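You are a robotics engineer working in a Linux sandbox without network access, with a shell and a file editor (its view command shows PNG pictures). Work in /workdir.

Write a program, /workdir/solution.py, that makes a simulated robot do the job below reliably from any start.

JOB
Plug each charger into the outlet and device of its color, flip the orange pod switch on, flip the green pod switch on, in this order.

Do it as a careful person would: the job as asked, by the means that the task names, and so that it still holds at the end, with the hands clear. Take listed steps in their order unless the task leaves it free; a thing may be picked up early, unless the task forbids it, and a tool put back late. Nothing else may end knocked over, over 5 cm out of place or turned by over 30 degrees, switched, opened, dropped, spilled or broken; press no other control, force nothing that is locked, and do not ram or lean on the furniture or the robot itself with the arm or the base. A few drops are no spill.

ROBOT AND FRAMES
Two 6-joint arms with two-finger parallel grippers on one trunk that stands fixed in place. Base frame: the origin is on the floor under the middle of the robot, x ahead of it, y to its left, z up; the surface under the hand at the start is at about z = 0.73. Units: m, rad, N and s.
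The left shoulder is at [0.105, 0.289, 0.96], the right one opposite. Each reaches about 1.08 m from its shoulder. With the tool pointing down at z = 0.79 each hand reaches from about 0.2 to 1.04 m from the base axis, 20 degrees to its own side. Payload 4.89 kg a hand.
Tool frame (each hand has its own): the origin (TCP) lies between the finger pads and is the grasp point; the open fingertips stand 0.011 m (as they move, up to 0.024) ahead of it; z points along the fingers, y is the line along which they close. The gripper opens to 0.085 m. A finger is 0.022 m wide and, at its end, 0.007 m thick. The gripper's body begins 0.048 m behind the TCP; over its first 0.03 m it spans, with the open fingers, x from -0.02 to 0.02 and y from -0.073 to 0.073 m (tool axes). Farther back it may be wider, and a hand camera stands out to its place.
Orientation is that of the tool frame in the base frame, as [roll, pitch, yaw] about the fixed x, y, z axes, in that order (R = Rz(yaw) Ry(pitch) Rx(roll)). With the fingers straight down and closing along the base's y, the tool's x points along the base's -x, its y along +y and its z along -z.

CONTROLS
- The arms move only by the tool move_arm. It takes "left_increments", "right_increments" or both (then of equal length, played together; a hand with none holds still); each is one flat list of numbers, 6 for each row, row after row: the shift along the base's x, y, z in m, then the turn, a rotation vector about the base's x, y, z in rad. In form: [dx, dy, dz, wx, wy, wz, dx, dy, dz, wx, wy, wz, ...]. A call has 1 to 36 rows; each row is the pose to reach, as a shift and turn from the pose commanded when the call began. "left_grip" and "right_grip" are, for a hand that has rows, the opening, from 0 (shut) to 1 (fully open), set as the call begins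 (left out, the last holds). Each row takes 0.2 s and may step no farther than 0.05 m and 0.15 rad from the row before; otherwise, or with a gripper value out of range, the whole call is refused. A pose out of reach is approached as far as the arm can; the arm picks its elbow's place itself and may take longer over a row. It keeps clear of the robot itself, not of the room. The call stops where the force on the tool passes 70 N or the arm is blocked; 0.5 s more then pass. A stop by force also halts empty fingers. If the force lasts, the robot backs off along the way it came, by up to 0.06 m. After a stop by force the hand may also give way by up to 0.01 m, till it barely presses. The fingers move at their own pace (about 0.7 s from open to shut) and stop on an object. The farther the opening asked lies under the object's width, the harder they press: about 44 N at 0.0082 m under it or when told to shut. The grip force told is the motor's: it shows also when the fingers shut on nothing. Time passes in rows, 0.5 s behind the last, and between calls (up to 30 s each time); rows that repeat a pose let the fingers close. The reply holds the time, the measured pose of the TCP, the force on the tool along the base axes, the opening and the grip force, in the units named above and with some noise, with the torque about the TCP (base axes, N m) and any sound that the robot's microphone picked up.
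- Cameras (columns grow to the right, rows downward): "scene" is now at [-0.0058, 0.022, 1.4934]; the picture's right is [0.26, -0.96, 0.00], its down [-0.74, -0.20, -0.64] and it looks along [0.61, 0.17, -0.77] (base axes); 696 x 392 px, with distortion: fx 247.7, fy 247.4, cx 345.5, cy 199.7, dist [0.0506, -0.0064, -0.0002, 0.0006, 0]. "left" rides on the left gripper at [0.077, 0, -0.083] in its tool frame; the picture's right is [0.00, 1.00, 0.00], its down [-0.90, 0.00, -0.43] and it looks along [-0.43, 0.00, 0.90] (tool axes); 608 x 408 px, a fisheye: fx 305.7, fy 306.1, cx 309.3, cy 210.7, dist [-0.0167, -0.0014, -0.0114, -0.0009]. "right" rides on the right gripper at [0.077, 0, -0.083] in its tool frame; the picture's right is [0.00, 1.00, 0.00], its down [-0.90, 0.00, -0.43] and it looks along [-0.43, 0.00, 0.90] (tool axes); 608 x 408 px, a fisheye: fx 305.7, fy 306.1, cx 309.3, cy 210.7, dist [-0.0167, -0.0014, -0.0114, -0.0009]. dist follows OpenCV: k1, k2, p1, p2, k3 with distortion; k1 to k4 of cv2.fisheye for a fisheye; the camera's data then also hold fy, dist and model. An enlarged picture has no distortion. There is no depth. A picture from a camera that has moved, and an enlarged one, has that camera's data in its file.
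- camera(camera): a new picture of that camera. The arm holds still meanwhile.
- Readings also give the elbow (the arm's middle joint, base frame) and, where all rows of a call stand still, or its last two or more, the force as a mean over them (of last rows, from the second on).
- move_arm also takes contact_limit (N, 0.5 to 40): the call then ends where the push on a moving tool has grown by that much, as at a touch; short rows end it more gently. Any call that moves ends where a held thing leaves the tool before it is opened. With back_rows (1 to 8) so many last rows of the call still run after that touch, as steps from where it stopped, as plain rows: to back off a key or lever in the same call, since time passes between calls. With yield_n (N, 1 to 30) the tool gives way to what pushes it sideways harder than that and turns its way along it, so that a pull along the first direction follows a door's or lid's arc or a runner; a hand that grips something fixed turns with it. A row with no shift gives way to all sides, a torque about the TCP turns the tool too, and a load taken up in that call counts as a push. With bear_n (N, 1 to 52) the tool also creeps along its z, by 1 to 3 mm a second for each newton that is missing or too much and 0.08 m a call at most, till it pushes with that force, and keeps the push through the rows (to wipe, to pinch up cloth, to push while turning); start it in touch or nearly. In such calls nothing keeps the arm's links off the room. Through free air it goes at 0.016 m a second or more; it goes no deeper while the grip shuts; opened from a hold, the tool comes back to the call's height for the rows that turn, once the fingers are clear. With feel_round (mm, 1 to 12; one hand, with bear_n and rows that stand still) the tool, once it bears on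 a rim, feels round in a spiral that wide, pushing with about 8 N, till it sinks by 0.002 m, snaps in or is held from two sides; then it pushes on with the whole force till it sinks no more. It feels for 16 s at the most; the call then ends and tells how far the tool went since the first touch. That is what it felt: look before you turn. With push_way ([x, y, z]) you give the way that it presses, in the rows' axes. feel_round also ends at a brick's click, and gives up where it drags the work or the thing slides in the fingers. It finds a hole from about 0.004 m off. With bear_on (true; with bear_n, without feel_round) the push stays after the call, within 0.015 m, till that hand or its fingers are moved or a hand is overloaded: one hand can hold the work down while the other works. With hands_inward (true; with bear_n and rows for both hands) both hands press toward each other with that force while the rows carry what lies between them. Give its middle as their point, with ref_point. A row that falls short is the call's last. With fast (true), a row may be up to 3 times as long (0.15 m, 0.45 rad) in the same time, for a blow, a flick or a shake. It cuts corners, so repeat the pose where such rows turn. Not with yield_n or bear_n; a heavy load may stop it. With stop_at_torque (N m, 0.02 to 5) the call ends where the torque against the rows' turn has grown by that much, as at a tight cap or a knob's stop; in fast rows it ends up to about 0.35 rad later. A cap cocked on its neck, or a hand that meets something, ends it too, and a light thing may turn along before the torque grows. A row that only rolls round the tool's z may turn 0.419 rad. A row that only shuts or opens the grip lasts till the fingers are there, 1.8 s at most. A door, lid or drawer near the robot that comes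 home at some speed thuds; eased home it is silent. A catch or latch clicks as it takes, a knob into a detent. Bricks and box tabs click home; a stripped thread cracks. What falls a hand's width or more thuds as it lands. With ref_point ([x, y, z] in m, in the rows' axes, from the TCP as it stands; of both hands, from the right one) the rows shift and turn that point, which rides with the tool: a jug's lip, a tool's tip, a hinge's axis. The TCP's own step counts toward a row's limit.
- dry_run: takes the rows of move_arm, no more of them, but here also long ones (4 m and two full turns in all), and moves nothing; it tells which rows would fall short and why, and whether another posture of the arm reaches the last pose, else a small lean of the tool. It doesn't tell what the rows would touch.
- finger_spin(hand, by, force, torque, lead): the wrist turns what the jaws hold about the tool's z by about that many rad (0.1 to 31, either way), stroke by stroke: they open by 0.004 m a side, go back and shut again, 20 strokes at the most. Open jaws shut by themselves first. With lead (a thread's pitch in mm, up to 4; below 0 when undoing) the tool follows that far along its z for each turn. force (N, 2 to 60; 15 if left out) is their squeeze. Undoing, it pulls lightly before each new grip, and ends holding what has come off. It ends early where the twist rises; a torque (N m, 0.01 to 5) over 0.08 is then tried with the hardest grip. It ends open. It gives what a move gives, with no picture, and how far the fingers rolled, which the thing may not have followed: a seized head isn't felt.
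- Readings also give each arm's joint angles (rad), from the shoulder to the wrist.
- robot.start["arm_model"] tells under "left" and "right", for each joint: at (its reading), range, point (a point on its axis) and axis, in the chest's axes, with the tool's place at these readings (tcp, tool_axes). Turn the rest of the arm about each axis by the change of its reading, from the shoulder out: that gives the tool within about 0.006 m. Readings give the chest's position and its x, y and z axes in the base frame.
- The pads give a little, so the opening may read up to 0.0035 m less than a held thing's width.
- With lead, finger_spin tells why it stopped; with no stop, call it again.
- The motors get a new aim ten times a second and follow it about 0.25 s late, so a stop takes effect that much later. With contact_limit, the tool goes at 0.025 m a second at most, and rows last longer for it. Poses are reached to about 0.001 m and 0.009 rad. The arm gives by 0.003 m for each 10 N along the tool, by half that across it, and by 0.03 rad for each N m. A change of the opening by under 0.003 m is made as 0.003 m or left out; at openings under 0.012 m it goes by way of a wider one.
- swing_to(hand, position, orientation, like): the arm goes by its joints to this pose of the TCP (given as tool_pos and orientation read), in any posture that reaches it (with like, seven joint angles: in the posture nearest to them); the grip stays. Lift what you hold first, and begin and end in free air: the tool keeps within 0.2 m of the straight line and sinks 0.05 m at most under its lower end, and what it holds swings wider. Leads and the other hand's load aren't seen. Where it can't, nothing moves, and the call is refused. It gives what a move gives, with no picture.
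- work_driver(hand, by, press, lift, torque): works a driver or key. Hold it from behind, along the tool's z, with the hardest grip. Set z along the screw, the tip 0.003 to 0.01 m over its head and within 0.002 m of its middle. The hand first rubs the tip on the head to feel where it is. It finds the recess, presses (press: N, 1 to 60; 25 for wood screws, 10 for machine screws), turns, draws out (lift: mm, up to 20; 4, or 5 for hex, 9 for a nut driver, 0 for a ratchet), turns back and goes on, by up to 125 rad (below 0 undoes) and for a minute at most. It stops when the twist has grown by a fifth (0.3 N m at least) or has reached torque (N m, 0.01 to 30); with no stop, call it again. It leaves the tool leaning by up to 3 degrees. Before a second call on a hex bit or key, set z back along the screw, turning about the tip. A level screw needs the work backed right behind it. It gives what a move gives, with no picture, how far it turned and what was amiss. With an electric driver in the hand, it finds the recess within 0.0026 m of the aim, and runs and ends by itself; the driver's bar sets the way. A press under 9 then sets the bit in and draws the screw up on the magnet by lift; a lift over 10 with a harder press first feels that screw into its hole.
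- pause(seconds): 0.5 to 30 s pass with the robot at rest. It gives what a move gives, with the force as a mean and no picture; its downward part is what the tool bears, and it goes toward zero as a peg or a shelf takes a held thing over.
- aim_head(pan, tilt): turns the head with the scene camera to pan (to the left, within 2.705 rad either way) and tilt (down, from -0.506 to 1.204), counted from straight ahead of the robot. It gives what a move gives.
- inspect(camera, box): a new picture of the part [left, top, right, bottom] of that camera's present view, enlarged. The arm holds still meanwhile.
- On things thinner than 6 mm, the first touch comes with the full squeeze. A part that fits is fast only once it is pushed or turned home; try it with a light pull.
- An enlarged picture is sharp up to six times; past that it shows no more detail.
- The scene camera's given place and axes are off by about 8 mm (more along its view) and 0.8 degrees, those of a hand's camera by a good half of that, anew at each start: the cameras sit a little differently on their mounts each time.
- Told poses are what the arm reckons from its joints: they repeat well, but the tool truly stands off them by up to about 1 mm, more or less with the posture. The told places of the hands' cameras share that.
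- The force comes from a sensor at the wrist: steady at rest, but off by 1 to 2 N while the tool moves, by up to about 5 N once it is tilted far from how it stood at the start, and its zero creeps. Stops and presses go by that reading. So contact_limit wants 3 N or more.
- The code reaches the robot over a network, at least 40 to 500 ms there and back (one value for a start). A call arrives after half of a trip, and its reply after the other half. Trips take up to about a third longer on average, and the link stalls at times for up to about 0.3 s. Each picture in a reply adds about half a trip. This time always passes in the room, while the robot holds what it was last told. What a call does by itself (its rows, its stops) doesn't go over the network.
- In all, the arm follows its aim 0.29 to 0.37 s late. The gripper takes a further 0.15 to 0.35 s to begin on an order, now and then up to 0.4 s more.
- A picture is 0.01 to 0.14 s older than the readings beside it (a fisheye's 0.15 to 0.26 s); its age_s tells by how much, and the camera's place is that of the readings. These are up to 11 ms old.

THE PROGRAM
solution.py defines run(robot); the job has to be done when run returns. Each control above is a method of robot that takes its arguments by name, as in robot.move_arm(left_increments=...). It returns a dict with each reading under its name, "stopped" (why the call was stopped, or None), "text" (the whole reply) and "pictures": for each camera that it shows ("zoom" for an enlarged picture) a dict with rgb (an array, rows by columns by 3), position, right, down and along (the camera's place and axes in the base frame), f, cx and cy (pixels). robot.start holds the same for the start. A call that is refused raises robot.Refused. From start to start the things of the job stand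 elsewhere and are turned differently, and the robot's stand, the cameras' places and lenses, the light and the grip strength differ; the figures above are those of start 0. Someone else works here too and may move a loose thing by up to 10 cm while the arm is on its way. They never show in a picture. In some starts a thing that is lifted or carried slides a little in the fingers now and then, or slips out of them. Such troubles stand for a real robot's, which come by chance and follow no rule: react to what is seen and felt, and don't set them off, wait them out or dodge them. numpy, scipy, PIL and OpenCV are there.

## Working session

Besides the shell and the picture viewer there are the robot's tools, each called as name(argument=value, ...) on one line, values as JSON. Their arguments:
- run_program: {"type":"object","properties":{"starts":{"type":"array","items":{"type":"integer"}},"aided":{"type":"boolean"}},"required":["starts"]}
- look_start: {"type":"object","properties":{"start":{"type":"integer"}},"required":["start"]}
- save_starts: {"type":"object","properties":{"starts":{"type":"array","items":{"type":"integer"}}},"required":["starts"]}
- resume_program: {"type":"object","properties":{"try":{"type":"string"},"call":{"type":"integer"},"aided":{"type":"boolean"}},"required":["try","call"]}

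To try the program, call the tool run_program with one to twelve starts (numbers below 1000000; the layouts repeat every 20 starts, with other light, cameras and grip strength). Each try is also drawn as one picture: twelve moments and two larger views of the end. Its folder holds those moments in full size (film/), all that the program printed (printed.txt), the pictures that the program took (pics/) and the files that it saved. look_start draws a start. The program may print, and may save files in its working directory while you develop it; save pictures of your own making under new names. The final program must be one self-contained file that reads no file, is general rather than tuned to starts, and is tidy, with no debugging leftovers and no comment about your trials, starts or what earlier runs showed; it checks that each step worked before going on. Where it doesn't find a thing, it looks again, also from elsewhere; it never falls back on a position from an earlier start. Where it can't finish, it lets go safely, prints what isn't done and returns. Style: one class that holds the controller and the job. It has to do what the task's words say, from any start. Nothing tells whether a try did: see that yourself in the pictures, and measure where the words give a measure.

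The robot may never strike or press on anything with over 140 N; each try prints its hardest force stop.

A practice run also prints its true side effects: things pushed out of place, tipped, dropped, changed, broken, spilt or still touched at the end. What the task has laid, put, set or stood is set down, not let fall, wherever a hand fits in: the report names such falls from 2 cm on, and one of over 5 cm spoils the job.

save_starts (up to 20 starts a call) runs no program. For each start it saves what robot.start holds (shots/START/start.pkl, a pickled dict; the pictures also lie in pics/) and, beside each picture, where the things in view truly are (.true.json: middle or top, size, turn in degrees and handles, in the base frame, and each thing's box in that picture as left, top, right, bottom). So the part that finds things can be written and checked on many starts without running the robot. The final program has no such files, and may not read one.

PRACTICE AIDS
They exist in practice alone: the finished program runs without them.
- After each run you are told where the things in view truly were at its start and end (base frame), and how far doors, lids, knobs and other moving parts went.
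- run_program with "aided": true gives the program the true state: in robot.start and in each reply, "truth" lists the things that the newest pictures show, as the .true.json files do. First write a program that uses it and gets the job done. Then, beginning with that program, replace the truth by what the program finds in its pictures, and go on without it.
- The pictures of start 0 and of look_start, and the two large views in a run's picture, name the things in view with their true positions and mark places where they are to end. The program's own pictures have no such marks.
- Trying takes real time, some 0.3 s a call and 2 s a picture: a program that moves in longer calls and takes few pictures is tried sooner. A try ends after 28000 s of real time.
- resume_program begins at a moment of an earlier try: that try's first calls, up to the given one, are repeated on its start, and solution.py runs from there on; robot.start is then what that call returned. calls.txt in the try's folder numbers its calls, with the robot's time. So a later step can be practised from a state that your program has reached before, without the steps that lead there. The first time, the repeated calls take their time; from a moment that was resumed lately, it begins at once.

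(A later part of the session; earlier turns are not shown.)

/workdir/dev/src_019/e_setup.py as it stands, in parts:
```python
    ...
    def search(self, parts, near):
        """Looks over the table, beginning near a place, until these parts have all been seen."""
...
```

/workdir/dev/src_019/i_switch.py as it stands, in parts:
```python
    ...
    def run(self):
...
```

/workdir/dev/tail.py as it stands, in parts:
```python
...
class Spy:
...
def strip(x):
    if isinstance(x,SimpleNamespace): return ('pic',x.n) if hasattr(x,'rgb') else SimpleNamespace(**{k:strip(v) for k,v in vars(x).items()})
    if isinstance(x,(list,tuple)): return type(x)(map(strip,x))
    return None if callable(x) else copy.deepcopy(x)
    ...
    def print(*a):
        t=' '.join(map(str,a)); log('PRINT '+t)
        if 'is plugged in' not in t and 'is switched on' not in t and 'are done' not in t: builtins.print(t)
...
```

View /workdir/v/a.png

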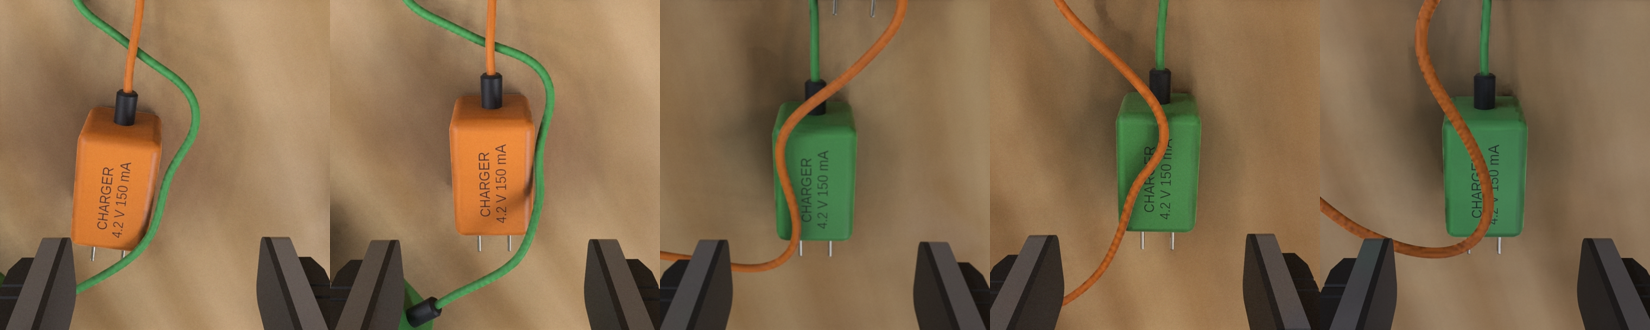

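run_program(starts=[141,142,145,157,152,155,143,148,150,144], aided=true)

```text
start 141: the program ran to its end; ended at 458 s after 314 calls; force stops 0; side effects: none; picture: runs/020_start141/film.png
truly, at the start (base frame, m): orange charger lead middle [0.62, 0.227, 0.733]; orange charger middle [0.67, 0.482, 0.747], turned -24.0 degrees; orange charger plug middle [0.621, -0.022, 0.736], turned -168.0 degrees; green charger lead middle [0.568, 0.329, 0.733]; green charger middle [0.597, 0.575, 0.747], turned -19.0 degrees; green charger plug middle [0.589, 0.093, 0.736], turned -163.0 degrees; blue charger lead middle [0.453, 0.263, 0.733]; blue charger middle [0.497, 0.495, 0.747], turned -23.0 degrees; blue charger plug middle [0.46, 0.038, 0.736], turned -167.0 degrees; yellow gear middle [0.624, -0.192, 0.752], turned -90.0 degrees; receiver module middle [0.678, -0.2, 0.755], turned -90.0 degrees; white gear middle [0.624, -0.26, 0.752], turned -90.0 degrees; battery pack middle [0.678, -0.26, 0.756], turned -90.0 degrees; drive housing middle [0.525, -0.27, 0.751], turned -90.0 degrees; red shaft gear middle [0.624, -0.328, 0.77], turned -90.0 degrees; drive motor middle [0.678, -0.32, 0.755], turned -90.0 degrees
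truly, at the end (base frame, m): orange charger lead middle [0.602, 0.412, 0.744]; orange charger middle [0.697, 0.585, 0.771], turned -90.0 degrees; orange charger plug middle [0.706, 0.236, 0.776], turned -90.0 degrees; green charger lead middle [0.605, 0.326, 0.745]; green charger middle [0.698, 0.5, 0.772], turned -90.0 degrees; green charger plug middle [0.705, 0.156, 0.776], turned -90.0 degrees; blue charger lead middle [0.62, 0.228, 0.751]; blue charger middle [0.698, 0.415, 0.772], turned -90.0 degrees; blue charger plug middle [0.706, 0.04, 0.763], turned -90.0 degrees; green pod switch middle [0.748, 0.152, 0.789], slid to 0.006 (shut 0.0, open 0.006); charging chart middle [0.898, 0.343, 0.863], turned -89.0 degrees; receiver module middle [0.678, -0.2, 0.755], turned -90.0 degrees; yellow gear middle [0.624, -0.192, 0.752], turned -90.0 degrees
truly, parts that move: orange pod switch slides from 0 (shut) to 6 (open) mm: -0 at the start, -0 to 6 on the way, 6 at the end; green pod switch slides from 0 (shut) to 6 (open) mm: -0 at the start, -0 to 6 on the way, 6 at the end
seated 6 switched ['orange', 'green']

start 142: the program ran to its end; ended at 393 s after 279 calls; force stops 0; side effects: none; picture: runs/020_start142/film.png
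truly, at the start (base frame, m): orange charger lead middle [0.643, 0.255, 0.733]; orange charger middle [0.661, 0.515, 0.747], turned -17.0 degrees; orange charger plug middle [0.676, 0.009, 0.736], turned -161.0 degrees; green charger lead middle [0.557, 0.3, 0.733]; green charger middle [0.58, 0.547, 0.747], turned -18.0 degrees; green charger plug middle [0.583, 0.065, 0.736], turned -162.0 degrees; blue charger lead middle [0.491, 0.291, 0.733]; blue charger middle [0.51, 0.526, 0.747], turned -17.0 degrees; blue charger plug middle [0.521, 0.068, 0.736], turned -161.0 degrees; yellow gear middle [0.624, -0.192, 0.752], turned -90.0 degrees; receiver module middle [0.678, -0.2, 0.755], turned -90.0 degrees; white gear middle [0.624, -0.26, 0.752], turned -90.0 degrees; battery pack middle [0.678, -0.26, 0.756], turned -90.0 degrees; drive housing middle [0.525, -0.27, 0.751], turned -90.0 degrees
truly, at the end (base frame, m): orange charger lead middle [0.604, 0.411, 0.744]; orange charger middle [0.697, 0.585, 0.772], turned -90.0 degrees; orange charger plug middle [0.705, 0.236, 0.776], turned -90.0 degrees; green charger lead middle [0.606, 0.329, 0.745]; green charger middle [0.698, 0.5, 0.772], turned -90.0 degrees; green charger plug middle [0.706, 0.156, 0.776], turned -91.0 degrees; blue charger lead middle [0.62, 0.229, 0.751]; blue charger middle [0.698, 0.415, 0.772], turned -90.0 degrees; blue charger plug middle [0.706, 0.04, 0.763], turned -91.0 degrees; green pod switch middle [0.748, 0.152, 0.789], slid to 0.006 (shut 0.0, open 0.006); charging chart middle [0.895, 0.361, 0.863], turned -87.0 degrees; receiver module middle [0.678, -0.2, 0.755], turned -90.0 degrees
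truly, parts that move: orange pod switch slides from 0 (shut) to 6 (open) mm: -0 at the start, -0 to 6 on the way, 6 at the end; green pod switch slides from 0 (shut) to 6 (open) mm: -0 at the start, -0 to 6 on the way, 6 at the end
seated 6 switched ['orange', 'green']

start 145: the program ran to its end; ended at 466 s after 274 calls; force stops 0; side effects: none; picture: runs/020_start145/film.png
truly, at the start (base frame, m): orange charger lead middle [0.625, 0.208, 0.733]; orange charger middle [0.654, 0.467, 0.747], turned -19.0 degrees; orange charger plug middle [0.645, -0.039, 0.736], turned -163.0 degrees; green charger lead middle [0.563, 0.245, 0.733]; green charger middle [0.58, 0.492, 0.747], turned -17.0 degrees; green charger plug middle [0.595, 0.01, 0.736], turned -161.0 degrees; blue charger lead middle [0.454, 0.131, 0.733]; blue charger middle [0.471, 0.367, 0.747], turned -16.0 degrees; blue charger plug middle [0.487, -0.091, 0.736], turned -160.0 degrees; yellow gear middle [0.624, -0.242, 0.752], turned -90.0 degrees; receiver module middle [0.678, -0.25, 0.755], turned -90.0 degrees; white gear middle [0.624, -0.31, 0.752], turned -90.0 degrees; drive housing middle [0.525, -0.32, 0.751], turned -90.0 degrees; battery pack middle [0.678, -0.31, 0.756], turned -90.0 degrees; red shaft gear middle [0.624, -0.378, 0.77], turned -90.0 degrees; drive motor middle [0.678, -0.37, 0.755], turned -90.0 degrees
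truly, at the end (base frame, m): orange charger lead middle [0.602, 0.362, 0.744]; orange charger middle [0.697, 0.534, 0.771], turned -90.0 degrees; orange charger plug middle [0.706, 0.186, 0.776], turned -90.0 degrees; green charger lead middle [0.605, 0.279, 0.745]; green charger middle [0.698, 0.45, 0.772], turned -90.0 degrees; green charger plug middle [0.705, 0.106, 0.776], turned -91.0 degrees; blue charger lead middle [0.62, 0.179, 0.751]; blue charger middle [0.698, 0.365, 0.772], turned -90.0 degrees; blue charger plug middle [0.706, -0.01, 0.763], turned -91.0 degrees; green pod switch middle [0.748, 0.102, 0.789], slid to 0.006 (shut 0.0, open 0.006); charging chart middle [0.899, 0.298, 0.863], turned -89.0 degrees; red shaft gear middle [0.624, -0.378, 0.77], turned -90.0 degrees; receiver module middle [0.678, -0.25, 0.755], turned -90.0 degrees; drive housing middle [0.525, -0.32, 0.751], turned -90.0 degrees; yellow gear middle [0.624, -0.242, 0.752], turned -90.0 degrees
truly, parts that move: red mailer right inner wall turns from 90 (shut) to 0 (open) degrees: 0 at the start, 0 to 0 on the way, 0 at the end; orange pod switch slides from 0 (shut) to 6 (open) mm: -0 at the start, -0 to 6 on the way, 6 at the end; green pod switch slides from 0 (shut) to 6 (open) mm: -0 at the start, -0 to 6 on the way, 6 at the end
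seated 6 switched ['orange', 'green']

start 157: the program ran to its end; ended at 440 s after 287 calls; force stops 0; side effects: none; picture: runs/020_start157/film.png
truly, at the start (base frame, m): orange charger lead middle [0.644, 0.201, 0.733]; orange charger middle [0.65, 0.461, 0.747], turned -14.0 degrees; orange charger plug middle [0.687, -0.044, 0.736], turned -158.0 degrees; green charger lead middle [0.557, 0.25, 0.733]; green charger middle [0.58, 0.497, 0.747], turned -18.0 degrees; green charger plug middle [0.583, 0.015, 0.736], turned -162.0 degrees; blue charger lead middle [0.43, 0.231, 0.733]; blue charger middle [0.507, 0.455, 0.747], turned -31.0 degrees; blue charger plug middle [0.405, 0.008, 0.736], turned -175.0 degrees
truly, at the end (base frame, m): orange charger lead middle [0.613, 0.352, 0.743]; orange charger middle [0.698, 0.535, 0.771], turned -90.0 degrees; orange charger plug middle [0.706, 0.186, 0.776], turned -90.0 degrees; green charger lead middle [0.606, 0.288, 0.747]; green charger middle [0.698, 0.45, 0.772], turned -90.0 degrees; green charger plug middle [0.706, 0.106, 0.776], turned -91.0 degrees; blue charger lead middle [0.617, 0.182, 0.748]; blue charger middle [0.698, 0.365, 0.772], turned -90.0 degrees; blue charger plug middle [0.705, -0.01, 0.763], turned -90.0 degrees; green pod switch middle [0.748, 0.102, 0.789], slid to 0.006 (shut 0.0, open 0.006); charging chart middle [0.893, 0.254, 0.863], turned -89.0 degrees; red shaft gear middle [0.624, -0.378, 0.77], turned -90.0 degrees; receiver module middle [0.678, -0.25, 0.755], turned -90.0 degrees; drive housing middle [0.525, -0.32, 0.751], turned -90.0 degrees; yellow gear middle [0.624, -0.242, 0.752], turned -90.0 degrees
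truly, parts that move: red mailer right inner wall turns from 90 (shut) to 0 (open) degrees: 0 at the start, 0 to 0 on the way, 0 at the end; orange pod switch slides from 0 (shut) to 6 (open) mm: -0 at the start, -0 to 6 on the way, 6 at the end; green pod switch slides from 0 (shut) to 6 (open) mm: -0 at the start, -0 to 6 on the way, 6 at the end
seated 6 switched ['orange', 'green']

start 152: the program ran to its end; ended at 384 s after 270 calls; force stops 0; side effects: none; picture: runs/020_start152/film.png
truly, at the start (base frame, m): orange charger lead middle [0.662, 0.301, 0.733]; orange charger middle [0.712, 0.556, 0.747], turned -24.0 degrees; orange charger plug middle [0.662, 0.052, 0.736], turned -168.0 degrees; green charger lead middle [0.639, 0.431, 0.733]; green charger middle [0.715, 0.667, 0.747], turned -31.0 degrees; green charger plug middle [0.613, 0.196, 0.736], turned -175.0 degrees; blue charger lead middle [0.5, 0.284, 0.733]; blue charger middle [0.517, 0.52, 0.747], turned -16.0 degrees; blue charger plug middle [0.533, 0.062, 0.736], turned -160.0 degrees; yellow gear middle [0.674, -0.142, 0.752], turned -90.0 degrees; receiver module middle [0.728, -0.15, 0.755], turned -90.0 degrees; white gear middle [0.674, -0.21, 0.752], turned -90.0 degrees; drive housing middle [0.575, -0.22, 0.751], turned -90.0 degrees; battery pack middle [0.728, -0.21, 0.756], turned -90.0 degrees; red shaft gear middle [0.674, -0.278, 0.77], turned -90.0 degrees
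truly, at the end (base frame, m): orange charger lead middle [0.653, 0.458, 0.743]; orange charger middle [0.748, 0.635, 0.771], turned -90.0 degrees; orange charger plug middle [0.756, 0.286, 0.776], turned -90.0 degrees; green charger lead middle [0.659, 0.381, 0.748]; green charger middle [0.748, 0.55, 0.772], turned -90.0 degrees; green charger plug middle [0.756, 0.206, 0.776], turned -90.0 degrees; blue charger lead middle [0.669, 0.281, 0.748]; blue charger middle [0.748, 0.465, 0.772], turned -90.0 degrees; blue charger plug middle [0.756, 0.09, 0.763], turned -90.0 degrees; green pod switch middle [0.798, 0.202, 0.789], slid to 0.006 (shut 0.0, open 0.006); charging chart middle [0.955, 0.419, 0.863], turned -90.0 degrees; receiver module middle [0.728, -0.15, 0.755], turned -90.0 degrees; yellow gear middle [0.674, -0.142, 0.752], turned -90.0 degrees
truly, parts that move: orange pod switch slides from 0 (shut) to 6 (open) mm: -0 at the start, -0 to 6 on the way, 6 at the end; green pod switch slides from 0 (shut) to 6 (open) mm: -0 at the start, -0 to 6 on the way, 6 at the end
seated 6 switched ['orange', 'green']

start 155: the program ran to its end; ended at 384 s after 276 calls; force stops 0; side effects: none; picture: runs/020_start155/film.png
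truly, at the start (base frame, m): orange charger lead middle [0.654, 0.172, 0.734]; orange charger middle [0.693, 0.428, 0.747], turned -25.0 degrees; orange charger plug middle [0.635, -0.075, 0.736], turned -169.0 degrees; green charger lead middle [0.647, 0.281, 0.733]; green charger middle [0.698, 0.524, 0.747], turned -24.0 degrees; green charger plug middle [0.646, 0.044, 0.736], turned -168.0 degrees; blue charger lead middle [0.516, 0.276, 0.733]; blue charger middle [0.542, 0.511, 0.747], turned -19.0 degrees; blue charger plug middle [0.541, 0.053, 0.736], turned -163.0 degrees; yellow gear middle [0.674, -0.242, 0.752], turned -90.0 degrees; receiver module middle [0.728, -0.25, 0.755], turned -90.0 degrees
truly, at the end (base frame, m): orange charger lead middle [0.653, 0.367, 0.745]; orange charger middle [0.748, 0.535, 0.772], turned -90.0 degrees; orange charger plug middle [0.755, 0.187, 0.776], turned -90.0 degrees; green charger lead middle [0.658, 0.281, 0.746]; green charger middle [0.748, 0.45, 0.772], turned -90.0 degrees; green charger plug middle [0.756, 0.106, 0.776], turned -90.0 degrees; blue charger lead middle [0.669, 0.181, 0.747]; blue charger middle [0.748, 0.365, 0.772], turned -90.0 degrees; blue charger plug middle [0.756, -0.01, 0.763], turned -90.0 degrees; green pod switch middle [0.798, 0.103, 0.789], slid to 0.006 (shut 0.0, open 0.006); charging chart middle [0.953, 0.239, 0.863], turned -91.0 degrees; receiver module middle [0.728, -0.25, 0.755], turned -90.0 degrees
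truly, parts that move: red mailer right inner wall turns from 90 (shut) to 0 (open) degrees: 0 at the start, 0 to 0 on the way, 0 at the end; red mailer right wall top turns from 90 (shut) to 0 (open) degrees: 0 at the start, 0 to 0 on the way, 0 at the end; orange pod switch slides from 0 (shut) to 6 (open) mm: -0 at the start, -0 to 6 on the way, 6 at the end; green pod switch slides from 0 (shut) to 6 (open) mm: -0 at the start, -0 to 6 on the way, 6 at the end
seated 6 switched ['orange', 'green']

start 143: the program ran to its end; ended at 376 s after 263 calls; force stops 0; side effects: none; picture: runs/020_start143/film.png
truly, at the start (base frame, m): orange charger lead middle [0.639, 0.313, 0.733]; orange charger middle [0.661, 0.572, 0.747], turned -18.0 degrees; orange charger plug middle [0.665, 0.066, 0.736], turned -162.0 degrees; green charger lead middle [0.557, 0.25, 0.733]; green charger middle [0.58, 0.497, 0.747], turned -18.0 degrees; green charger plug middle [0.583, 0.015, 0.736], turned -162.0 degrees; blue charger lead middle [0.426, 0.155, 0.733]; blue charger middle [0.403, 0.39, 0.747], turned -7.0 degrees; blue charger plug middle [0.495, -0.059, 0.736], turned -151.0 degrees; yellow gear middle [0.624, -0.242, 0.752], turned -90.0 degrees; receiver module middle [0.678, -0.25, 0.755], turned -90.0 degrees; white gear middle [0.624, -0.31, 0.752], turned -90.0 degrees; battery pack middle [0.678, -0.31, 0.756], turned -90.0 degrees; drive housing middle [0.525, -0.32, 0.751], turned -90.0 degrees; red shaft gear middle [0.624, -0.378, 0.77], turned -90.0 degrees; drive motor middle [0.678, -0.37, 0.755], turned -90.0 degrees
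truly, at the end (base frame, m): orange charger lead middle [0.603, 0.362, 0.744]; orange charger middle [0.698, 0.535, 0.771], turned -90.0 degrees; orange charger plug middle [0.706, 0.186, 0.776], turned -90.0 degrees; green charger lead middle [0.605, 0.279, 0.745]; green charger middle [0.698, 0.45, 0.772], turned -90.0 degrees; green charger plug middle [0.706, 0.106, 0.776], turned -91.0 degrees; blue charger lead middle [0.62, 0.179, 0.751]; blue charger middle [0.698, 0.365, 0.772], turned -90.0 degrees; blue charger plug middle [0.706, -0.01, 0.763], turned -90.0 degrees; green pod switch middle [0.748, 0.102, 0.789], slid to 0.006 (shut 0.0, open 0.006); charging chart middle [0.901, 0.26, 0.863], turned -89.0 degrees; red shaft gear middle [0.624, -0.378, 0.77], turned -90.0 degrees; receiver module middle [0.678, -0.25, 0.755], turned -90.0 degrees; drive housing middle [0.525, -0.32, 0.751], turned -90.0 degrees
truly, parts that move: red mailer right inner wall turns from 90 (shut) to 0 (open) degrees: 0 at the start, 0 to 0 on the way, 0 at the end; orange pod switch slides from 0 (shut) to 6 (open) mm: -0 at the start, -0 to 6 on the way, 6 at the end; green pod switch slides from 0 (shut) to 6 (open) mm: -0 at the start, -0 to 6 on the way, 6 at the end
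seated 6 switched ['orange', 'green']

start 148: the program ran to its end; ended at 421 s after 285 calls; force stops 0; side effects: none; picture: runs/020_start148/film.png
truly, at the start (base frame, m): orange charger lead middle [0.734, 0.32, 0.733]; orange charger middle [0.77, 0.578, 0.747], turned -21.0 degrees; orange charger plug middle [0.748, 0.072, 0.736], turned -165.0 degrees; green charger lead middle [0.668, 0.334, 0.733]; green charger middle [0.695, 0.581, 0.747], turned -19.0 degrees; green charger plug middle [0.692, 0.099, 0.736], turned -163.0 degrees; blue charger lead middle [0.586, 0.174, 0.733]; blue charger middle [0.541, 0.406, 0.747], turned -1.0 degrees; blue charger plug middle [0.676, -0.032, 0.736], turned -145.0 degrees
truly, at the end (base frame, m): orange charger lead middle [0.705, 0.413, 0.744]; orange charger middle [0.798, 0.585, 0.772], turned -90.0 degrees; orange charger plug middle [0.805, 0.236, 0.776], turned -90.0 degrees; green charger lead middle [0.705, 0.328, 0.746]; green charger middle [0.798, 0.5, 0.772], turned -90.0 degrees; green charger plug middle [0.805, 0.156, 0.776], turned -90.0 degrees; blue charger lead middle [0.717, 0.231, 0.747]; blue charger middle [0.798, 0.415, 0.772], turned -90.0 degrees; blue charger plug middle [0.806, 0.04, 0.763], turned -90.0 degrees; green pod switch middle [0.848, 0.152, 0.789], slid to 0.006 (shut 0.0, open 0.006); charging chart middle [1.008, 0.343, 0.863], turned -90.0 degrees; receiver module middle [0.778, -0.2, 0.755], turned -90.0 degrees; yellow gear middle [0.724, -0.192, 0.752], turned -90.0 degrees
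truly, parts that move: red mailer right inner wall turns from 90 (shut) to 0 (open) degrees: 0 at the start, 0 to 0 on the way, 0 at the end; red mailer right wall top turns from 90 (shut) to 0 (open) degrees: 0 at the start, 0 to 0 on the way, 0 at the end; orange pod switch slides from 0 (shut) to 6 (open) mm: -0 at the start, -0 to 6 on the way, 6 at the end; green pod switch slides from 0 (shut) to 6 (open) mm: -0 at the start, -0 to 6 on the way, 6 at the end
seated 6 switched ['orange', 'green']

start 150: the program ran to its end; ended at 416 s after 290 calls; force stops 0; side effects: none; picture: runs/020_start150/film.png
truly, at the start (base frame, m): orange charger lead middle [0.672, 0.245, 0.743]; orange charger middle [0.67, 0.494, 0.747], turned -17.0 degrees; orange charger plug middle [0.685, -0.013, 0.736], turned -161.0 degrees; green charger lead middle [0.614, 0.15, 0.733]; green charger middle [0.647, 0.395, 0.747], turned -20.0 degrees; green charger plug middle [0.63, -0.086, 0.736], turned -164.0 degrees; blue charger lead middle [0.414, 0.172, 0.733]; blue charger middle [0.462, 0.403, 0.747], turned -24.0 degrees; blue charger plug middle [0.418, -0.053, 0.736], turned -168.0 degrees; yellow gear middle [0.624, -0.242, 0.752], turned -90.0 degrees
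truly, at the end (base frame, m): orange charger lead middle [0.607, 0.351, 0.753]; orange charger middle [0.698, 0.535, 0.772], turned -90.0 degrees; orange charger plug middle [0.705, 0.187, 0.776], turned -90.0 degrees; green charger lead middle [0.61, 0.275, 0.745]; green charger middle [0.698, 0.45, 0.772], turned -90.0 degrees; green charger plug middle [0.706, 0.106, 0.776], turned -90.0 degrees; blue charger lead middle [0.619, 0.179, 0.752]; blue charger middle [0.697, 0.365, 0.772], turned -90.0 degrees; blue charger plug middle [0.705, -0.01, 0.763], turned -90.0 degrees; green pod switch middle [0.748, 0.103, 0.789], slid to 0.006 (shut 0.0, open 0.006); charging chart middle [0.897, 0.244, 0.863], turned -87.0 degrees; red shaft gear middle [0.624, -0.378, 0.77], turned -90.0 degrees; receiver module middle [0.678, -0.25, 0.755], turned -90.0 degrees; drive housing middle [0.525, -0.32, 0.751], turned -90.0 degrees; yellow gear middle [0.624, -0.242, 0.752], turned -90.0 degrees
truly, parts that move: red mailer right inner wall turns from 90 (shut) to 0 (open) degrees: 0 at the start, 0 to 0 on the way, 0 at the end; orange pod switch slides from 0 (shut) to 6 (open) mm: -0 at the start, -0 to 6 on the way, 6 at the end; green pod switch slides from 0 (shut) to 6 (open) mm: -0 at the start, -0 to 6 on the way, 6 at the end
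seated 6 switched ['orange', 'green']

start 144: the program ran to its end; ended at 386 s after 268 calls; force stops 0; side effects: none; picture: runs/020_start144/film.png
truly, at the start (base frame, m): orange charger lead middle [0.728, 0.231, 0.733]; orange charger middle [0.738, 0.491, 0.747], turned -15.0 degrees; orange charger plug middle [0.767, -0.015, 0.736], turned -159.0 degrees; green charger lead middle [0.609, 0.201, 0.733]; green charger middle [0.651, 0.445, 0.747], turned -23.0 degrees; green charger plug middle [0.615, -0.036, 0.736], turned -167.0 degrees; blue charger lead middle [0.59, 0.314, 0.733]; blue charger middle [0.61, 0.548, 0.747], turned -17.0 degrees; blue charger plug middle [0.627, 0.098, 0.736], turned -162.0 degrees; yellow gear middle [0.724, -0.192, 0.752], turned -90.0 degrees; drive housing middle [0.625, -0.27, 0.751], turned -90.0 degrees; white gear middle [0.724, -0.26, 0.752], turned -90.0 degrees; receiver module middle [0.778, -0.2, 0.755], turned -90.0 degrees; battery pack middle [0.778, -0.26, 0.756], turned -90.0 degrees; red shaft gear middle [0.724, -0.328, 0.77], turned -90.0 degrees
truly, at the end (base frame, m): orange charger lead middle [0.702, 0.414, 0.744]; orange charger middle [0.798, 0.585, 0.771], turned -90.0 degrees; orange charger plug middle [0.806, 0.236, 0.776], turned -90.0 degrees; green charger lead middle [0.707, 0.324, 0.747]; green charger middle [0.798, 0.5, 0.772], turned -90.0 degrees; green charger plug middle [0.806, 0.156, 0.776], turned -90.0 degrees; blue charger lead middle [0.72, 0.232, 0.747]; blue charger middle [0.798, 0.415, 0.772], turned -90.0 degrees; blue charger plug middle [0.805, 0.04, 0.763], turned -91.0 degrees; green pod switch middle [0.848, 0.152, 0.789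], slid to 0.006 (shut 0.0, open 0.006); charging chart middle [1.001, 0.299, 0.863], turned -92.0 degrees; receiver module middle [0.778, -0.2, 0.755], turned -90.0 degrees; yellow gear middle [0.724, -0.192, 0.752], turned -90.0 degrees
truly, parts that move: red mailer right inner wall turns from 90 (shut) to 0 (open) degrees: 0 at the start, 0 to 0 on the way, 0 at the end; red mailer right wall top turns from 90 (shut) to 0 (open) degrees: 0 at the start, 0 to 0 on the way, 0 at the end; red mailer right outer wall turns from 90 (shut) to 0 (open) degrees: -0 at the start, -0 to -0 on the way, -0 at the end; orange pod switch slides from 0 (shut) to 6 (open) mm: -0 at the start, -0 to 6 on the way, 6 at the end; green pod switch slides from 0 (shut) to 6 (open) mm: -0 at the start, -0 to 6 on the way, 6 at the end
seated 6 switched ['orange', 'green']
```

```bash
cd /workdir; cat > dev/ev.py <<'E'
"""events of a run, one line per start"""
import glob,re,sys,subprocess,numpy as np
for d in sorted(glob.glob(f'/workdir/runs/{sys.argv[1]}*')):
    n=d.split('/')[-1]
    L=subprocess.run(['python3','/workdir/dev/lg.py',n,'0','100000','m'],capture_output=True,text=True).stdout.splitlines()
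    ev=[];F=0;probes=0;gaps=[]
    for l in L:
        m=re.search(r' F\[([-\d. ]+)\]',l)
        if m: F=max(F,np.linalg.norm([float(x) for x in m.group(1).split()]))
        m=re.search(r'> (tow|press_home|regrasp|set_down|take_back|stand_up) ?\(?\(?(\w)?\w* ?(\w)?',l)
        if m: ev.append(m.group(1)+':'+(m.group(2) or '')+(m.group(3) or ''))
        m=re.search(r'PRINT (\w)\w+ (\w)\w+ is plugged in',l)
        if m: ev.append(m.group(1).upper()+m.group(2)+(f'({probes})' if probes>1 else '')); probes=0
        elif 'PRINT' in l and 'switched on' not in l and 'all steps' not in l: ev.append('['+l.split('PRINT')[1].strip()+']')
        if '{contact_limit: 8}' in l and re.search(r'd\[(\d+\.\d) -?0\.\d -?0\.0 0\.0 0\.0 0\.0\]',l): probes+=1
        m=re.search(r'< gap_at_socket ([-\d.e]+)',l)
        if m: gaps.append(float(m.group(1))*1000)
    print(n[4:],f'F{F:.0f} gaps {min(gaps,default=0):.1f}..{max(gaps,default=0):.1f}',' '.join(ev))
E
python3 dev/ev.py 020
```

```text
start141 F41 gaps -0.3..1.0 tow:gc tow:oc Oc(2) Gc Bc Op Gp Bp(2)
start142 F30 gaps -0.5..1.0 tow:gc Oc Gc Bc Op Gp Bp
start143 F41 gaps -0.2..0.5 Gc Oc Bc Op Gp Bp
start144 F32 gaps -0.7..0.7 tow:gc Oc Gc Bc Op Bp Gp
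start145 F32 gaps -0.2..0.7 tow:gc Oc Gc Bc Op Gp Bp
start148 F36 gaps -0.7..1.2 tow:gc tow:oc Oc Gc Bc Op Gp Bp
start150 F33 gaps -0.4..1.3 tow:gc tow:oc Oc Gc Bc Op Gp(2) Bp
start152 F29 gaps -0.5..0.8 tow:gc Oc Gc Bc Op Gp Bp
start155 F30 gaps -0.2..0.9 tow:gc Oc Gc Bc Op Gp Bp
start157 F36 gaps 0.1..1.1 tow:gc Oc Gc Bc Op Gp Bp
```

```bash
cd /workdir; cat src/c_find.py; awk 'length>118 {print FILENAME": "FNR": "length}' src/*.py; python3 -m pyflakes --version; python3 -m pycodestyle --version; python3 -m black --version
```

```text
    # ------------------------------------------------------------------ finding things

    @staticmethod
    def peaks(scores, gap, count):
        """The indices of the highest local maxima of a score image, best first."""
        tops = (scores >= cv2.dilate(scores, np.ones((gap, gap), np.uint8))) & (scores > 0.02)
        found = []
        for index in sorted(zip(*np.nonzero(tops)), key=lambda index: -scores[index]):
            if all(np.abs(np.subtract(index, other)).max() > gap // 2 for other in found):
                found.append(index)
                if len(found) == count:
                    break
        return found

    def in_view(self, shot, points):
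        """Whether points lie in the sharp middle of a wide shot, clear of the fingers."""
        pixels = self.project(shot, points)
        return (np.linalg.norm(pixels - shot.centre, axis=-1) < 270) & (pixels[..., 1] > 12) & (pixels[..., 1] < 268)

    def find_row(self, shots, score):
        """Three things, one of each colour, that stand in a row facing the robot.

        score(shot, colour, places) rates a grid of places on the table. Returns their rough places.
        """
        places = self.grid(np.arange(0.45, 1.0, 0.003), np.arange(-0.4, 0.9, 0.003), [self.table])[:, :, 0]
        visible = [self.in_view(shot, places + [0, 0, 0.04])
                   & (np.linalg.norm(places - shot.camera[:3, 3], axis=-1) < 0.55)
                   & (places[..., 0] > shot.camera[0, 3] + 0.1) for shot in shots]
        options = []
        for colour in self.COLOURS:
            total = sum(np.maximum(score(shot, colour, places), 0) * view for shot, view in zip(shots, visible))
            total = (total / (np.sum(visible, 0) + 0.5)).astype(np.float32)
            options.append([(total[index], places[index]) for index in self.peaks(total, 15, 5)])
        rows = []
        for row in itertools.product(*options):
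            gaps = [abs(a[1] - b[1]) for a, b in itertools.combinations(row, 2)]
            if all(0.05 < gap[1] < 0.3 and gap[0] < 0.015 + 0.15 * gap[1] for gap in gaps):
                rows.append((np.prod([rating for rating, _ in row]), [place for _, place in row]))
        return dict(zip(self.COLOURS, max(rows, key=lambda row: row[0])[1])) if rows else None

    def outlet_score(self, shot, colour, places):
        """How much a place looks like the foot of an upright frame of this colour on white."""
        def tint(rise):
            return self.seen(shot, 'chroma', places + [0, 0, self.OUTLET_HEIGHT + rise])

        top, middle, bottom = (tint(rise) @ np.float32(self.HUES[colour]) for rise in (0.018, 0, -0.018))
        top, bottom = (cv2.dilate(cv2.blur(bar, (11, 1)), np.ones((3, 1), np.uint8)) for bar in (top, bottom))
        sides = cv2.dilate(cv2.blur(middle, (1, 5)), np.ones((1, 3), np.uint8))
        bars = np.sort([top, bottom, np.roll(sides, 7, 1), np.roll(sides, -7, 1)], 0)
        white = np.exp(-(cv2.blur(np.linalg.norm(tint(0), axis=-1), (7, 3)) / 0.25) ** 2)
        return 4 * white * ((bars[0] + bars[1]) / 2 - cv2.blur(middle, (7, 3)))

    def device_score(self, shot, colour, places):
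        """How much a place looks like the front of a block of this colour on a black holder."""
        low, high = (self.seen(shot, colour, places + [0, 0, rise]) for rise in (0.028, 0.042))
        block = np.roll(cv2.blur(np.minimum(low, high), (7, 7)), -3, 0)
        holder = cv2.blur(self.seen(shot, 'black', places + [0.02, 0, 0.012]), (41, 13))
        return (block - np.roll(block, 8, 0)) * np.minimum(3 * holder, 1)

    def match_part(self, shot, colour, kind, near):
        """The best of many poses for a part lying near a place, and its rating."""
        shape = self.SHAPES[kind]
        half = shape.size / 2
        step = half[1] / 4
        inside = self.grid(np.linspace(-0.8, 0.8, 7) * half[0], np.linspace(-0.6, 0.6, 3) * half[1]).reshape(-1, 2)
        beside = self.grid(np.linspace(-0.8, 0.8, 5) * half[0], np.array([-1, 1]) * (half[1] + 0.005)).reshape(-1, 2)
        around = np.r_[beside, self.grid([half[0] + 0.005], np.array([-0.6, 0, 0.6]) * half[1])[0]]
        sleeve = np.c_[-half[0] - shape.sleeve * np.array([0.45, 0.65, 0.85]), np.zeros(3)]
        lead = np.c_[-half[0] - shape.sleeve - np.array([0.006, 0.010]), np.zeros(2)]
        trials = self.grid(near[0] + step * np.arange(-3, 4), near[1] + step * np.arange(-3, 4),
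                           np.radians(np.arange(-180, 180, 7.5))).reshape(-1, 1, 3)
        cos, sin = np.cos(trials[..., 2]), np.sin(trials[..., 2])

        def values(name, points, height):
            x = trials[..., 0] + cos * points[:, 0] - sin * points[:, 1]
            y = trials[..., 1] + sin * points[:, 0] + cos * points[:, 1]
            return self.seen(shot, name, np.stack([x, y, np.full_like(x, self.table + height)], -1))

        def filled(points):
            return np.minimum(*(values(colour, points, share * shape.size[2]) for share in (0.15, 0.85))).mean(1)

        body = filled(inside) - filled(around)
        tail = (values('black', sleeve, half[2]) * (1 - values(colour, sleeve, half[2]))).mean(1)
        tail = tail + 0.5 * values(colour, lead, 0.8 * half[2]).mean(1)
        alone = 1 - values(colour, 1.8 * around, half[2]).mean(1)
        wood = np.maximum(*(values('wood', 1.6 * beside, height) for height in (0, shape.size[2]))).mean(1)
        ratings = body * alone ** 2 * (1 + 0.5 * tail) * (0.3 + 0.7 * wood)
        x, y, yaw = trials[np.argmax(ratings), 0]
        return self.pose([x, y, self.table + half[2]], yaw), float(ratings.max())

    def spot_part(self, shot, colour, kind, around, span):
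        """Rated poses at which the shot may show the part lying, within span of a place."""
        size = self.SHAPES[kind].size
        step = size[1] / 7
        offsets = np.arange(-span, span, step)
        places = self.grid(around[0] + offsets, around[1] + offsets, [self.table])[:, :, 0]
        foot = np.minimum(*(self.seen(shot, colour, places + [0, 0, share * size[2]]) for share in (0.15, 0.85)))
        blobs = cv2.GaussianBlur(foot, (0, 0), 2.5) - cv2.GaussianBlur(foot, (0, 0), 8)
        if shot.lens is not None:
            blobs *= self.in_view(shot, places + [0, 0, size[2] / 2])
        blobs *= self.open_table(places)
        return [self.match_part(shot, colour, kind, places[index])
                for index in self.peaks(blobs, 11, 3) if blobs[index] > 0.15]

    def part_outlines(self, shot, colour, kind, roll=0.0, hidden=None):
        """What fit needs of a part: its coloured body and its black sleeve.

        hidden names what can't be trusted: the 'flanks' between the fingers or the 'front' in a socket.
        """
        shape = self.SHAPES[kind]
        back = -shape.size[0] / 2
        body = self.apply(self.pose(roll=roll), self.rounded_box(shape.size, shape.radius))
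        sleeve = self.rod(back - shape.sleeve, back, shape.sleeve_radius)
        maps = self.maps(shot)

        def clear_of_sleeve(points, normals):
            clear = (points[:, 0] > 0) | (abs(points[:, 1]) > 1.5 * shape.sleeve_radius)
            if hidden == 'flanks':
                clear &= (abs(normals[:, 0]) < 0.4) | (points[:, 0] < -0.018)
            return clear & (points[:, 0] < 0) if hidden == 'front' else clear

        def clear_of_body_and_lead(points, _):
            return (points[:, 0] < back - 0.6 * shape.sleeve) & (abs(points[:, 1]) > 0.7 * shape.sleeve_radius)

        return [(shot, maps[colour], body, clear_of_sleeve), (shot, -maps['level'], sleeve, clear_of_body_and_lead)]

    def fit_part(self, shot, colour, kind, start, spread, reaches, **model):
        """The pose of a part that is near start, and how well it fits."""
        def place(values):
            return start @ self.pose(values[:3], *values[3:])

        values, quality = self.fit(self.part_outlines(shot, colour, kind, **model), place, spread, reaches)
        return place(values), quality

    def fit_lying(self, shot, colour, kind, rough):
        """The exact pose of a part on the table, how well it fits, and whether it lies on its side.

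        A plug is so light that its lead can prop it up or hold it on an edge.
        """
        size = self.SHAPES[kind].size
        lies = [(0, size[2] / 2, 1e-4), (np.pi / 2, size[1] / 2, 1e-4)]
        if kind == 'plug':
            lies[1:] = [(roll, 0.7 * size[2], 0.1) for roll in (0, np.pi / 4)]
        results = []
        for swerve, (roll, height, lean) in itertools.product((0, -0.17, 0.17), lies):
            start = self.pose([*rough[:2, 3], self.table + height], self.yaw_of(rough) + swerve)
            pose, quality = self.fit_part(shot, colour, kind, start, [0.005, 0.005, 0.01 * lean, 0.2, lean, lean],
                                          (24, 14, 8, 4), roll=roll)
            results.append(SimpleNamespace(pose=self.pose(pose[:3, 3], self.yaw_of(pose)), quality=quality,
                                           on_side=roll > 1))
            if quality > 0.85:
                break
        return max(results, key=lambda result: result.quality)

    def face_grid(self, frame, across, up, step):
        """Points on the upright plane through a frame's origin, rows running upward."""
        return self.apply(frame, self.grid([0], np.arange(-across, across, step), np.arange(-up, up, step))[0]
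                          .transpose(1, 0, 2))

    def fit_outlet(self, shots, colour, rough):
        """The middle of an outlet, from its coloured frame, and how well that fits."""
        def plate(size, radius):
            return self.rounded_box([2 * radius, *size], radius) * [0, 1, 1]

        outlines = []
        for shot in shots:
            tint = self.maps(shot)['chroma'] @ np.float32(self.HUES[colour])
            outlines += [(shot, tint, plate(self.OUTLET_FRAME, 0.004), self.everywhere),
                         (shot, -tint, plate(self.OUTLET_FRAME - 0.008, 0.001), self.everywhere)]

        def place(values):
            return rough @ self.pose(values[:3], values[3])

        values, quality = self.fit(outlines, place, [0.01, 0.01, 0.005, 0.1], (70, 50, 30, 15, 8, 4))
        return place(values), quality

    def port_image(self, shot, colour):
        """An image that is bright on a device's coloured shell and dark on what is set into it."""
        maps = self.maps(shot)
        return maps[colour] * np.sqrt(maps['level'])

    def spot_ports(self, shot, colour, rough, across):
        """Places on a device's front, best first, where a round hole is set into its colour."""
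        step = 0.00025
        points = self.face_grid(rough, across, 0.025, step)
        shell = self.sample(self.port_image(shot, colour), self.project(shot, points))
        hole = cv2.GaussianBlur(shell, (0, 0), 0.0012 / step)
        shell = cv2.GaussianBlur(shell, (0, 0), 0.0005 / step)
        turns = np.linspace(0, 2 * np.pi, 12, endpoint=False)
        ring = np.sort([np.roll(shell, np.round(0.005 / step * np.array([np.cos(a), np.sin(a)])).astype(int), (0, 1))
                        for a in turns], 0)[:3].mean(0)
        scores = (ring - hole) / (ring + 2)
        return [points[index] for index in self.peaks(scores, 31, 3) if scores[index] > 0.25]

    def fit_port(self, shot, colour, rough):
        """The middle of a round port in the upright plane through rough, and how well it fits."""
        def place(values):
            return rough @ self.pose([0, *values[:2]]) @ np.diag([1, 1 + values[2], 1 + values[3], 1])

        outline = shot, -self.port_image(shot, colour), self.rod(0, 0, 0.003), self.everywhere
        values, quality = self.fit([outline], place, [0.003, 0.003, 0.2, 0.2], (14, 8, 4))
        return place(values)[:3, 3], quality

    @staticmethod
    def triangulate(shots, points):
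        """Where the sight lines from each shot through its point meet, and by how much they miss."""
        origins = [shot.camera[:3, 3] for shot in shots]
        ways = [(point - origin) / np.linalg.norm(point - origin) for point, origin in zip(points, origins)]
        across = [np.eye(3) - np.outer(way, way) for way in ways]
        meeting = np.linalg.solve(sum(across), sum(a @ origin for a, origin in zip(across, origins)))
        return meeting, max(np.linalg.norm(a @ (meeting - origin)) for a, origin in zip(across, origins))

    def spot_knobs(self, shot, pod_top):
        """Places on a pod's top, best first, where a small black block stands."""
        step = 0.00025
        points = self.apply(pod_top, self.grid(np.arange(-0.03, 0.03, step), np.arange(-0.025, 0.025, step),
                                               [self.KNOB[2] / 2])[:, :, 0])
        level = self.seen(shot, 'level', points)
        sides = np.minimum(*(np.roll(cv2.blur(level, (9, 21)), shift, 1) for shift in (-18, 18)))
        scores = (sides - cv2.blur(level, (15, 21))) / (sides + 20)
        return [points[index] for index in self.peaks(scores, 31, 3) if scores[index] > 0.15]

    def fit_knob(self, shots, rough):
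        """The middle of a switch's knob, and how well it fits."""
        outlines = [(shot, -self.maps(shot)['level'], self.rounded_box(self.KNOB, 0.0005), self.everywhere)
                    for shot in shots]
        values, quality = self.fit(outlines, lambda values: rough @ self.pose(values), [0.003] * 3, (14, 8, 4))
        return rough @ self.pose(values), quality

    def slot_ahead(self, shot, colour, knob):
        """How far the pale slot in a pod's top reaches from the knob's middle toward the plug."""
        ahead = np.arange(0.004, 0.014, 0.00025)
        points = self.apply(knob, self.grid(-ahead, [-0.0045, -0.0008, 0.0008, 0.0045], [-self.KNOB[2] / 2])[:, :, 0])
        tint = self.seen(shot, 'chroma', points) @ np.float32(self.HUES[colour])
        shell = np.median(tint[:, [0, 3]])
        return ahead[0] + 0.00025 * np.sum(tint[:, 1:3].mean(1) < 0.45 * shell)
src/e_setup.py: 46: 122
src/e_setup.py: 75: 121
src/e_setup.py: 128: 128
src/f_room.py: 34: 124
src/f_room.py: 76: 124
src/g_pick.py: 81: 119
src/g_pick.py: 101: 121
src/g_pick.py: 210: 120
python3.13: No module named pyflakes
python3.13: No module named pycodestyle
python3.13: No module named black
```

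```bash
cd /workdir; ls dev; cat dev/tail.py; cat dev/b_weak.py
```

```text
b_flip.py
b_weak.py
ba.py
base.py
build.sh
cal0.npz
dist.py
e1.py
e2.py
e3.py
e4.py
e5.py
e6.py
e7.py
ed.py
ev.py
geo.py
lg.py
m1.py
m2.py
m3.py
mont.py
p1.py
pic.py
plot.py
pushes.py
rl.py
src_019
st1.py
t1.py
t2.py
t3.py
t4.py
t_col.py
t_fing.py
t_fing2.py
t_ly.py
t_ly.py.tmp
t_po.py
t_prong.py
tail.py
tb.py
# ---- development harness (not part of the final program)
import pickle, time, traceback, copy
class Spy:
    def __init__(s,r,log): s.r=r; s.log=log; s.start=r.start; s.Refused=r.Refused; s.n=0; s.pics=0
    def __getattr__(s,name):
        def call(**k):
            out=getattr(s.r,name)(**k); s.n+=1
            for p in out.get('pictures',{}).values(): p['n']=s.pics; s.pics+=1
            if name=='move_arm':
                inc=k.get('left_increments') or k.get('right_increments'); o={a:b for a,b in k.items() if 'increments' not in a}
                extra=[l for l in out['text'].split('\n') if not l.startswith(('left','right','chest','head','t:'))]
                s.log(f"  #{s.n} t{out['t']:.0f} d{np.round(np.array(inc[-6:])*1e3,1).tolist()} {o or ''} p{out['left_tool_pos']} o{out['left_orientation']} F{out['left_ft_force']} w{out['left_gripper_width']} {out['stopped'] or ''} {extra or ''}")
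            else:
                T=out.get('truth') or []; T=T if isinstance(T,list) else [t for v in T.values() for t in v]
                s.log(f"  #{s.n} {name} pic{s.pics-1} "+' '.join(f"[{t['name'].replace(' charger plug','P').replace(' charger','C')} {np.round(np.array(t['centre'])*1e3).astype(int).tolist()} y{t.get('yaw')} t{t.get('tilt')}]" for t in T if isinstance(t,dict) and t['name'].endswith(('charger','plug'))))
            return out
        return call
def brief(x,d=0):
    if isinstance(x,np.ndarray):
        if x.shape==(4,4):
            try: return f"<{np.round(x[:3,3]*1e3,1).tolist()} ypr{np.round(Rotation.from_matrix(x[:3,:3]).as_euler('xyz',degrees=True)[::-1],1).tolist()}>"
            except Exception: return '<?>'
        return str(np.round(x,4).tolist()) if x.size<10 else '[..]'
    if isinstance(x,SimpleNamespace): return f'pic{x.n}' if hasattr(x,'rgb') else '{'+' '.join(f'{k}={brief(v)}' for k,v in vars(x).items() if k not in ('trail','rest'))+'}'
    if isinstance(x,(list,tuple)): return '('+' '.join(map(brief,x))+')'
    if isinstance(x,dict): return '{'+' '.join(f'{k}={brief(v)}' for k,v in x.items())+'}'
    if isinstance(x,(float,np.floating)): return f'{x:.4g}'
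    return '.' if callable(x) else str(x)
def strip(x):
    if isinstance(x,SimpleNamespace): return ('pic',x.n) if hasattr(x,'rgb') else SimpleNamespace(**{k:strip(v) for k,v in vars(x).items()})
    if isinstance(x,(list,tuple)): return type(x)(map(strip,x))
    return None if callable(x) else copy.deepcopy(x)
def harness(robot,body=None):
    f=open('log.txt','w'); rec=[]
    def log(t): f.write(t+'\n'); f.flush()
    global print
    import builtins
    def print(*a):
        t=' '.join(map(str,a)); log('PRINT '+t)
        if 'is plugged in' not in t and 'is switched on' not in t and 'are done' not in t: builtins.print(t)
    job=ChargingJob(Spy(robot,log))
    so=job.shot_of
    def shot_of(p): s=so(p); s.n=p.get('n',-1); return s
    job.shot_of=shot_of
    depth=[0]
    def wrap(name,keep):
        fn=getattr(job,name)
        def w(*a,**k):
            if name=='fit_part' and depth[0]: return fn(*a,**k)
            depth[0]+=name=='fit_lying'
            if not keep: log(f'> {name} {brief(a)}')
            out=fn(*a,**k); depth[0]-=name=='fit_lying'
            if keep:
                log(f'= {name} {brief(a)} -> {brief(out)}')
                rec.append(dict(name=name,args=strip(a),out=strip(out),mount=job.mount_error.copy(),cast=job.cast.copy(),table=job.table,sockets=dict(job.sockets),held=strip(job.held)))
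            elif out is not None or job.held: log(f'< {name} {brief(out)} {brief(job.held) if job.held else ""}')
            return out
        setattr(job,name,w)
    for n in dir(job):
        if n.startswith(('fit_','spot_ports','spot_knobs','slot_ahead','find_row')): wrap(n,True)
    for n in 'examine plan_grasp take bring measure_grip insert confirm push relax gap_at_socket set_down search switch_on locate_knob recover tow stand_up take_back press_home regrasp'.split():
        if hasattr(job,n): wrap(n,False)
    try: (body or ChargingJob.run)(job)
    except Exception: print(traceback.format_exc()[-600:])
    log('sockets '+brief(job.sockets)+f' table {job.table:.4f} cpu {time.process_time():.0f}')
    builtins.print(f'seated {len(job.seated)} switched {job.switched}')
    pickle.dump(rec,open('rec.pkl','wb'))

def body(job):
    push,press=job.push,job.press_home; done=set()
    def weak(way,rest,travel,limit):
        if job.held and job.held.part not in done: limit=min(limit,12 if job.held.part[1]=='charger' else 5)
        return push(way,rest,travel,limit)
    def noop(part,gap):
        done.add(part)
        if part[0]!='green' or job.tries[part]>state.setdefault(part,job.tries[part]): press(part,gap)
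    state={}
    job.push,job.press_home=weak,noop
    job.run()
```

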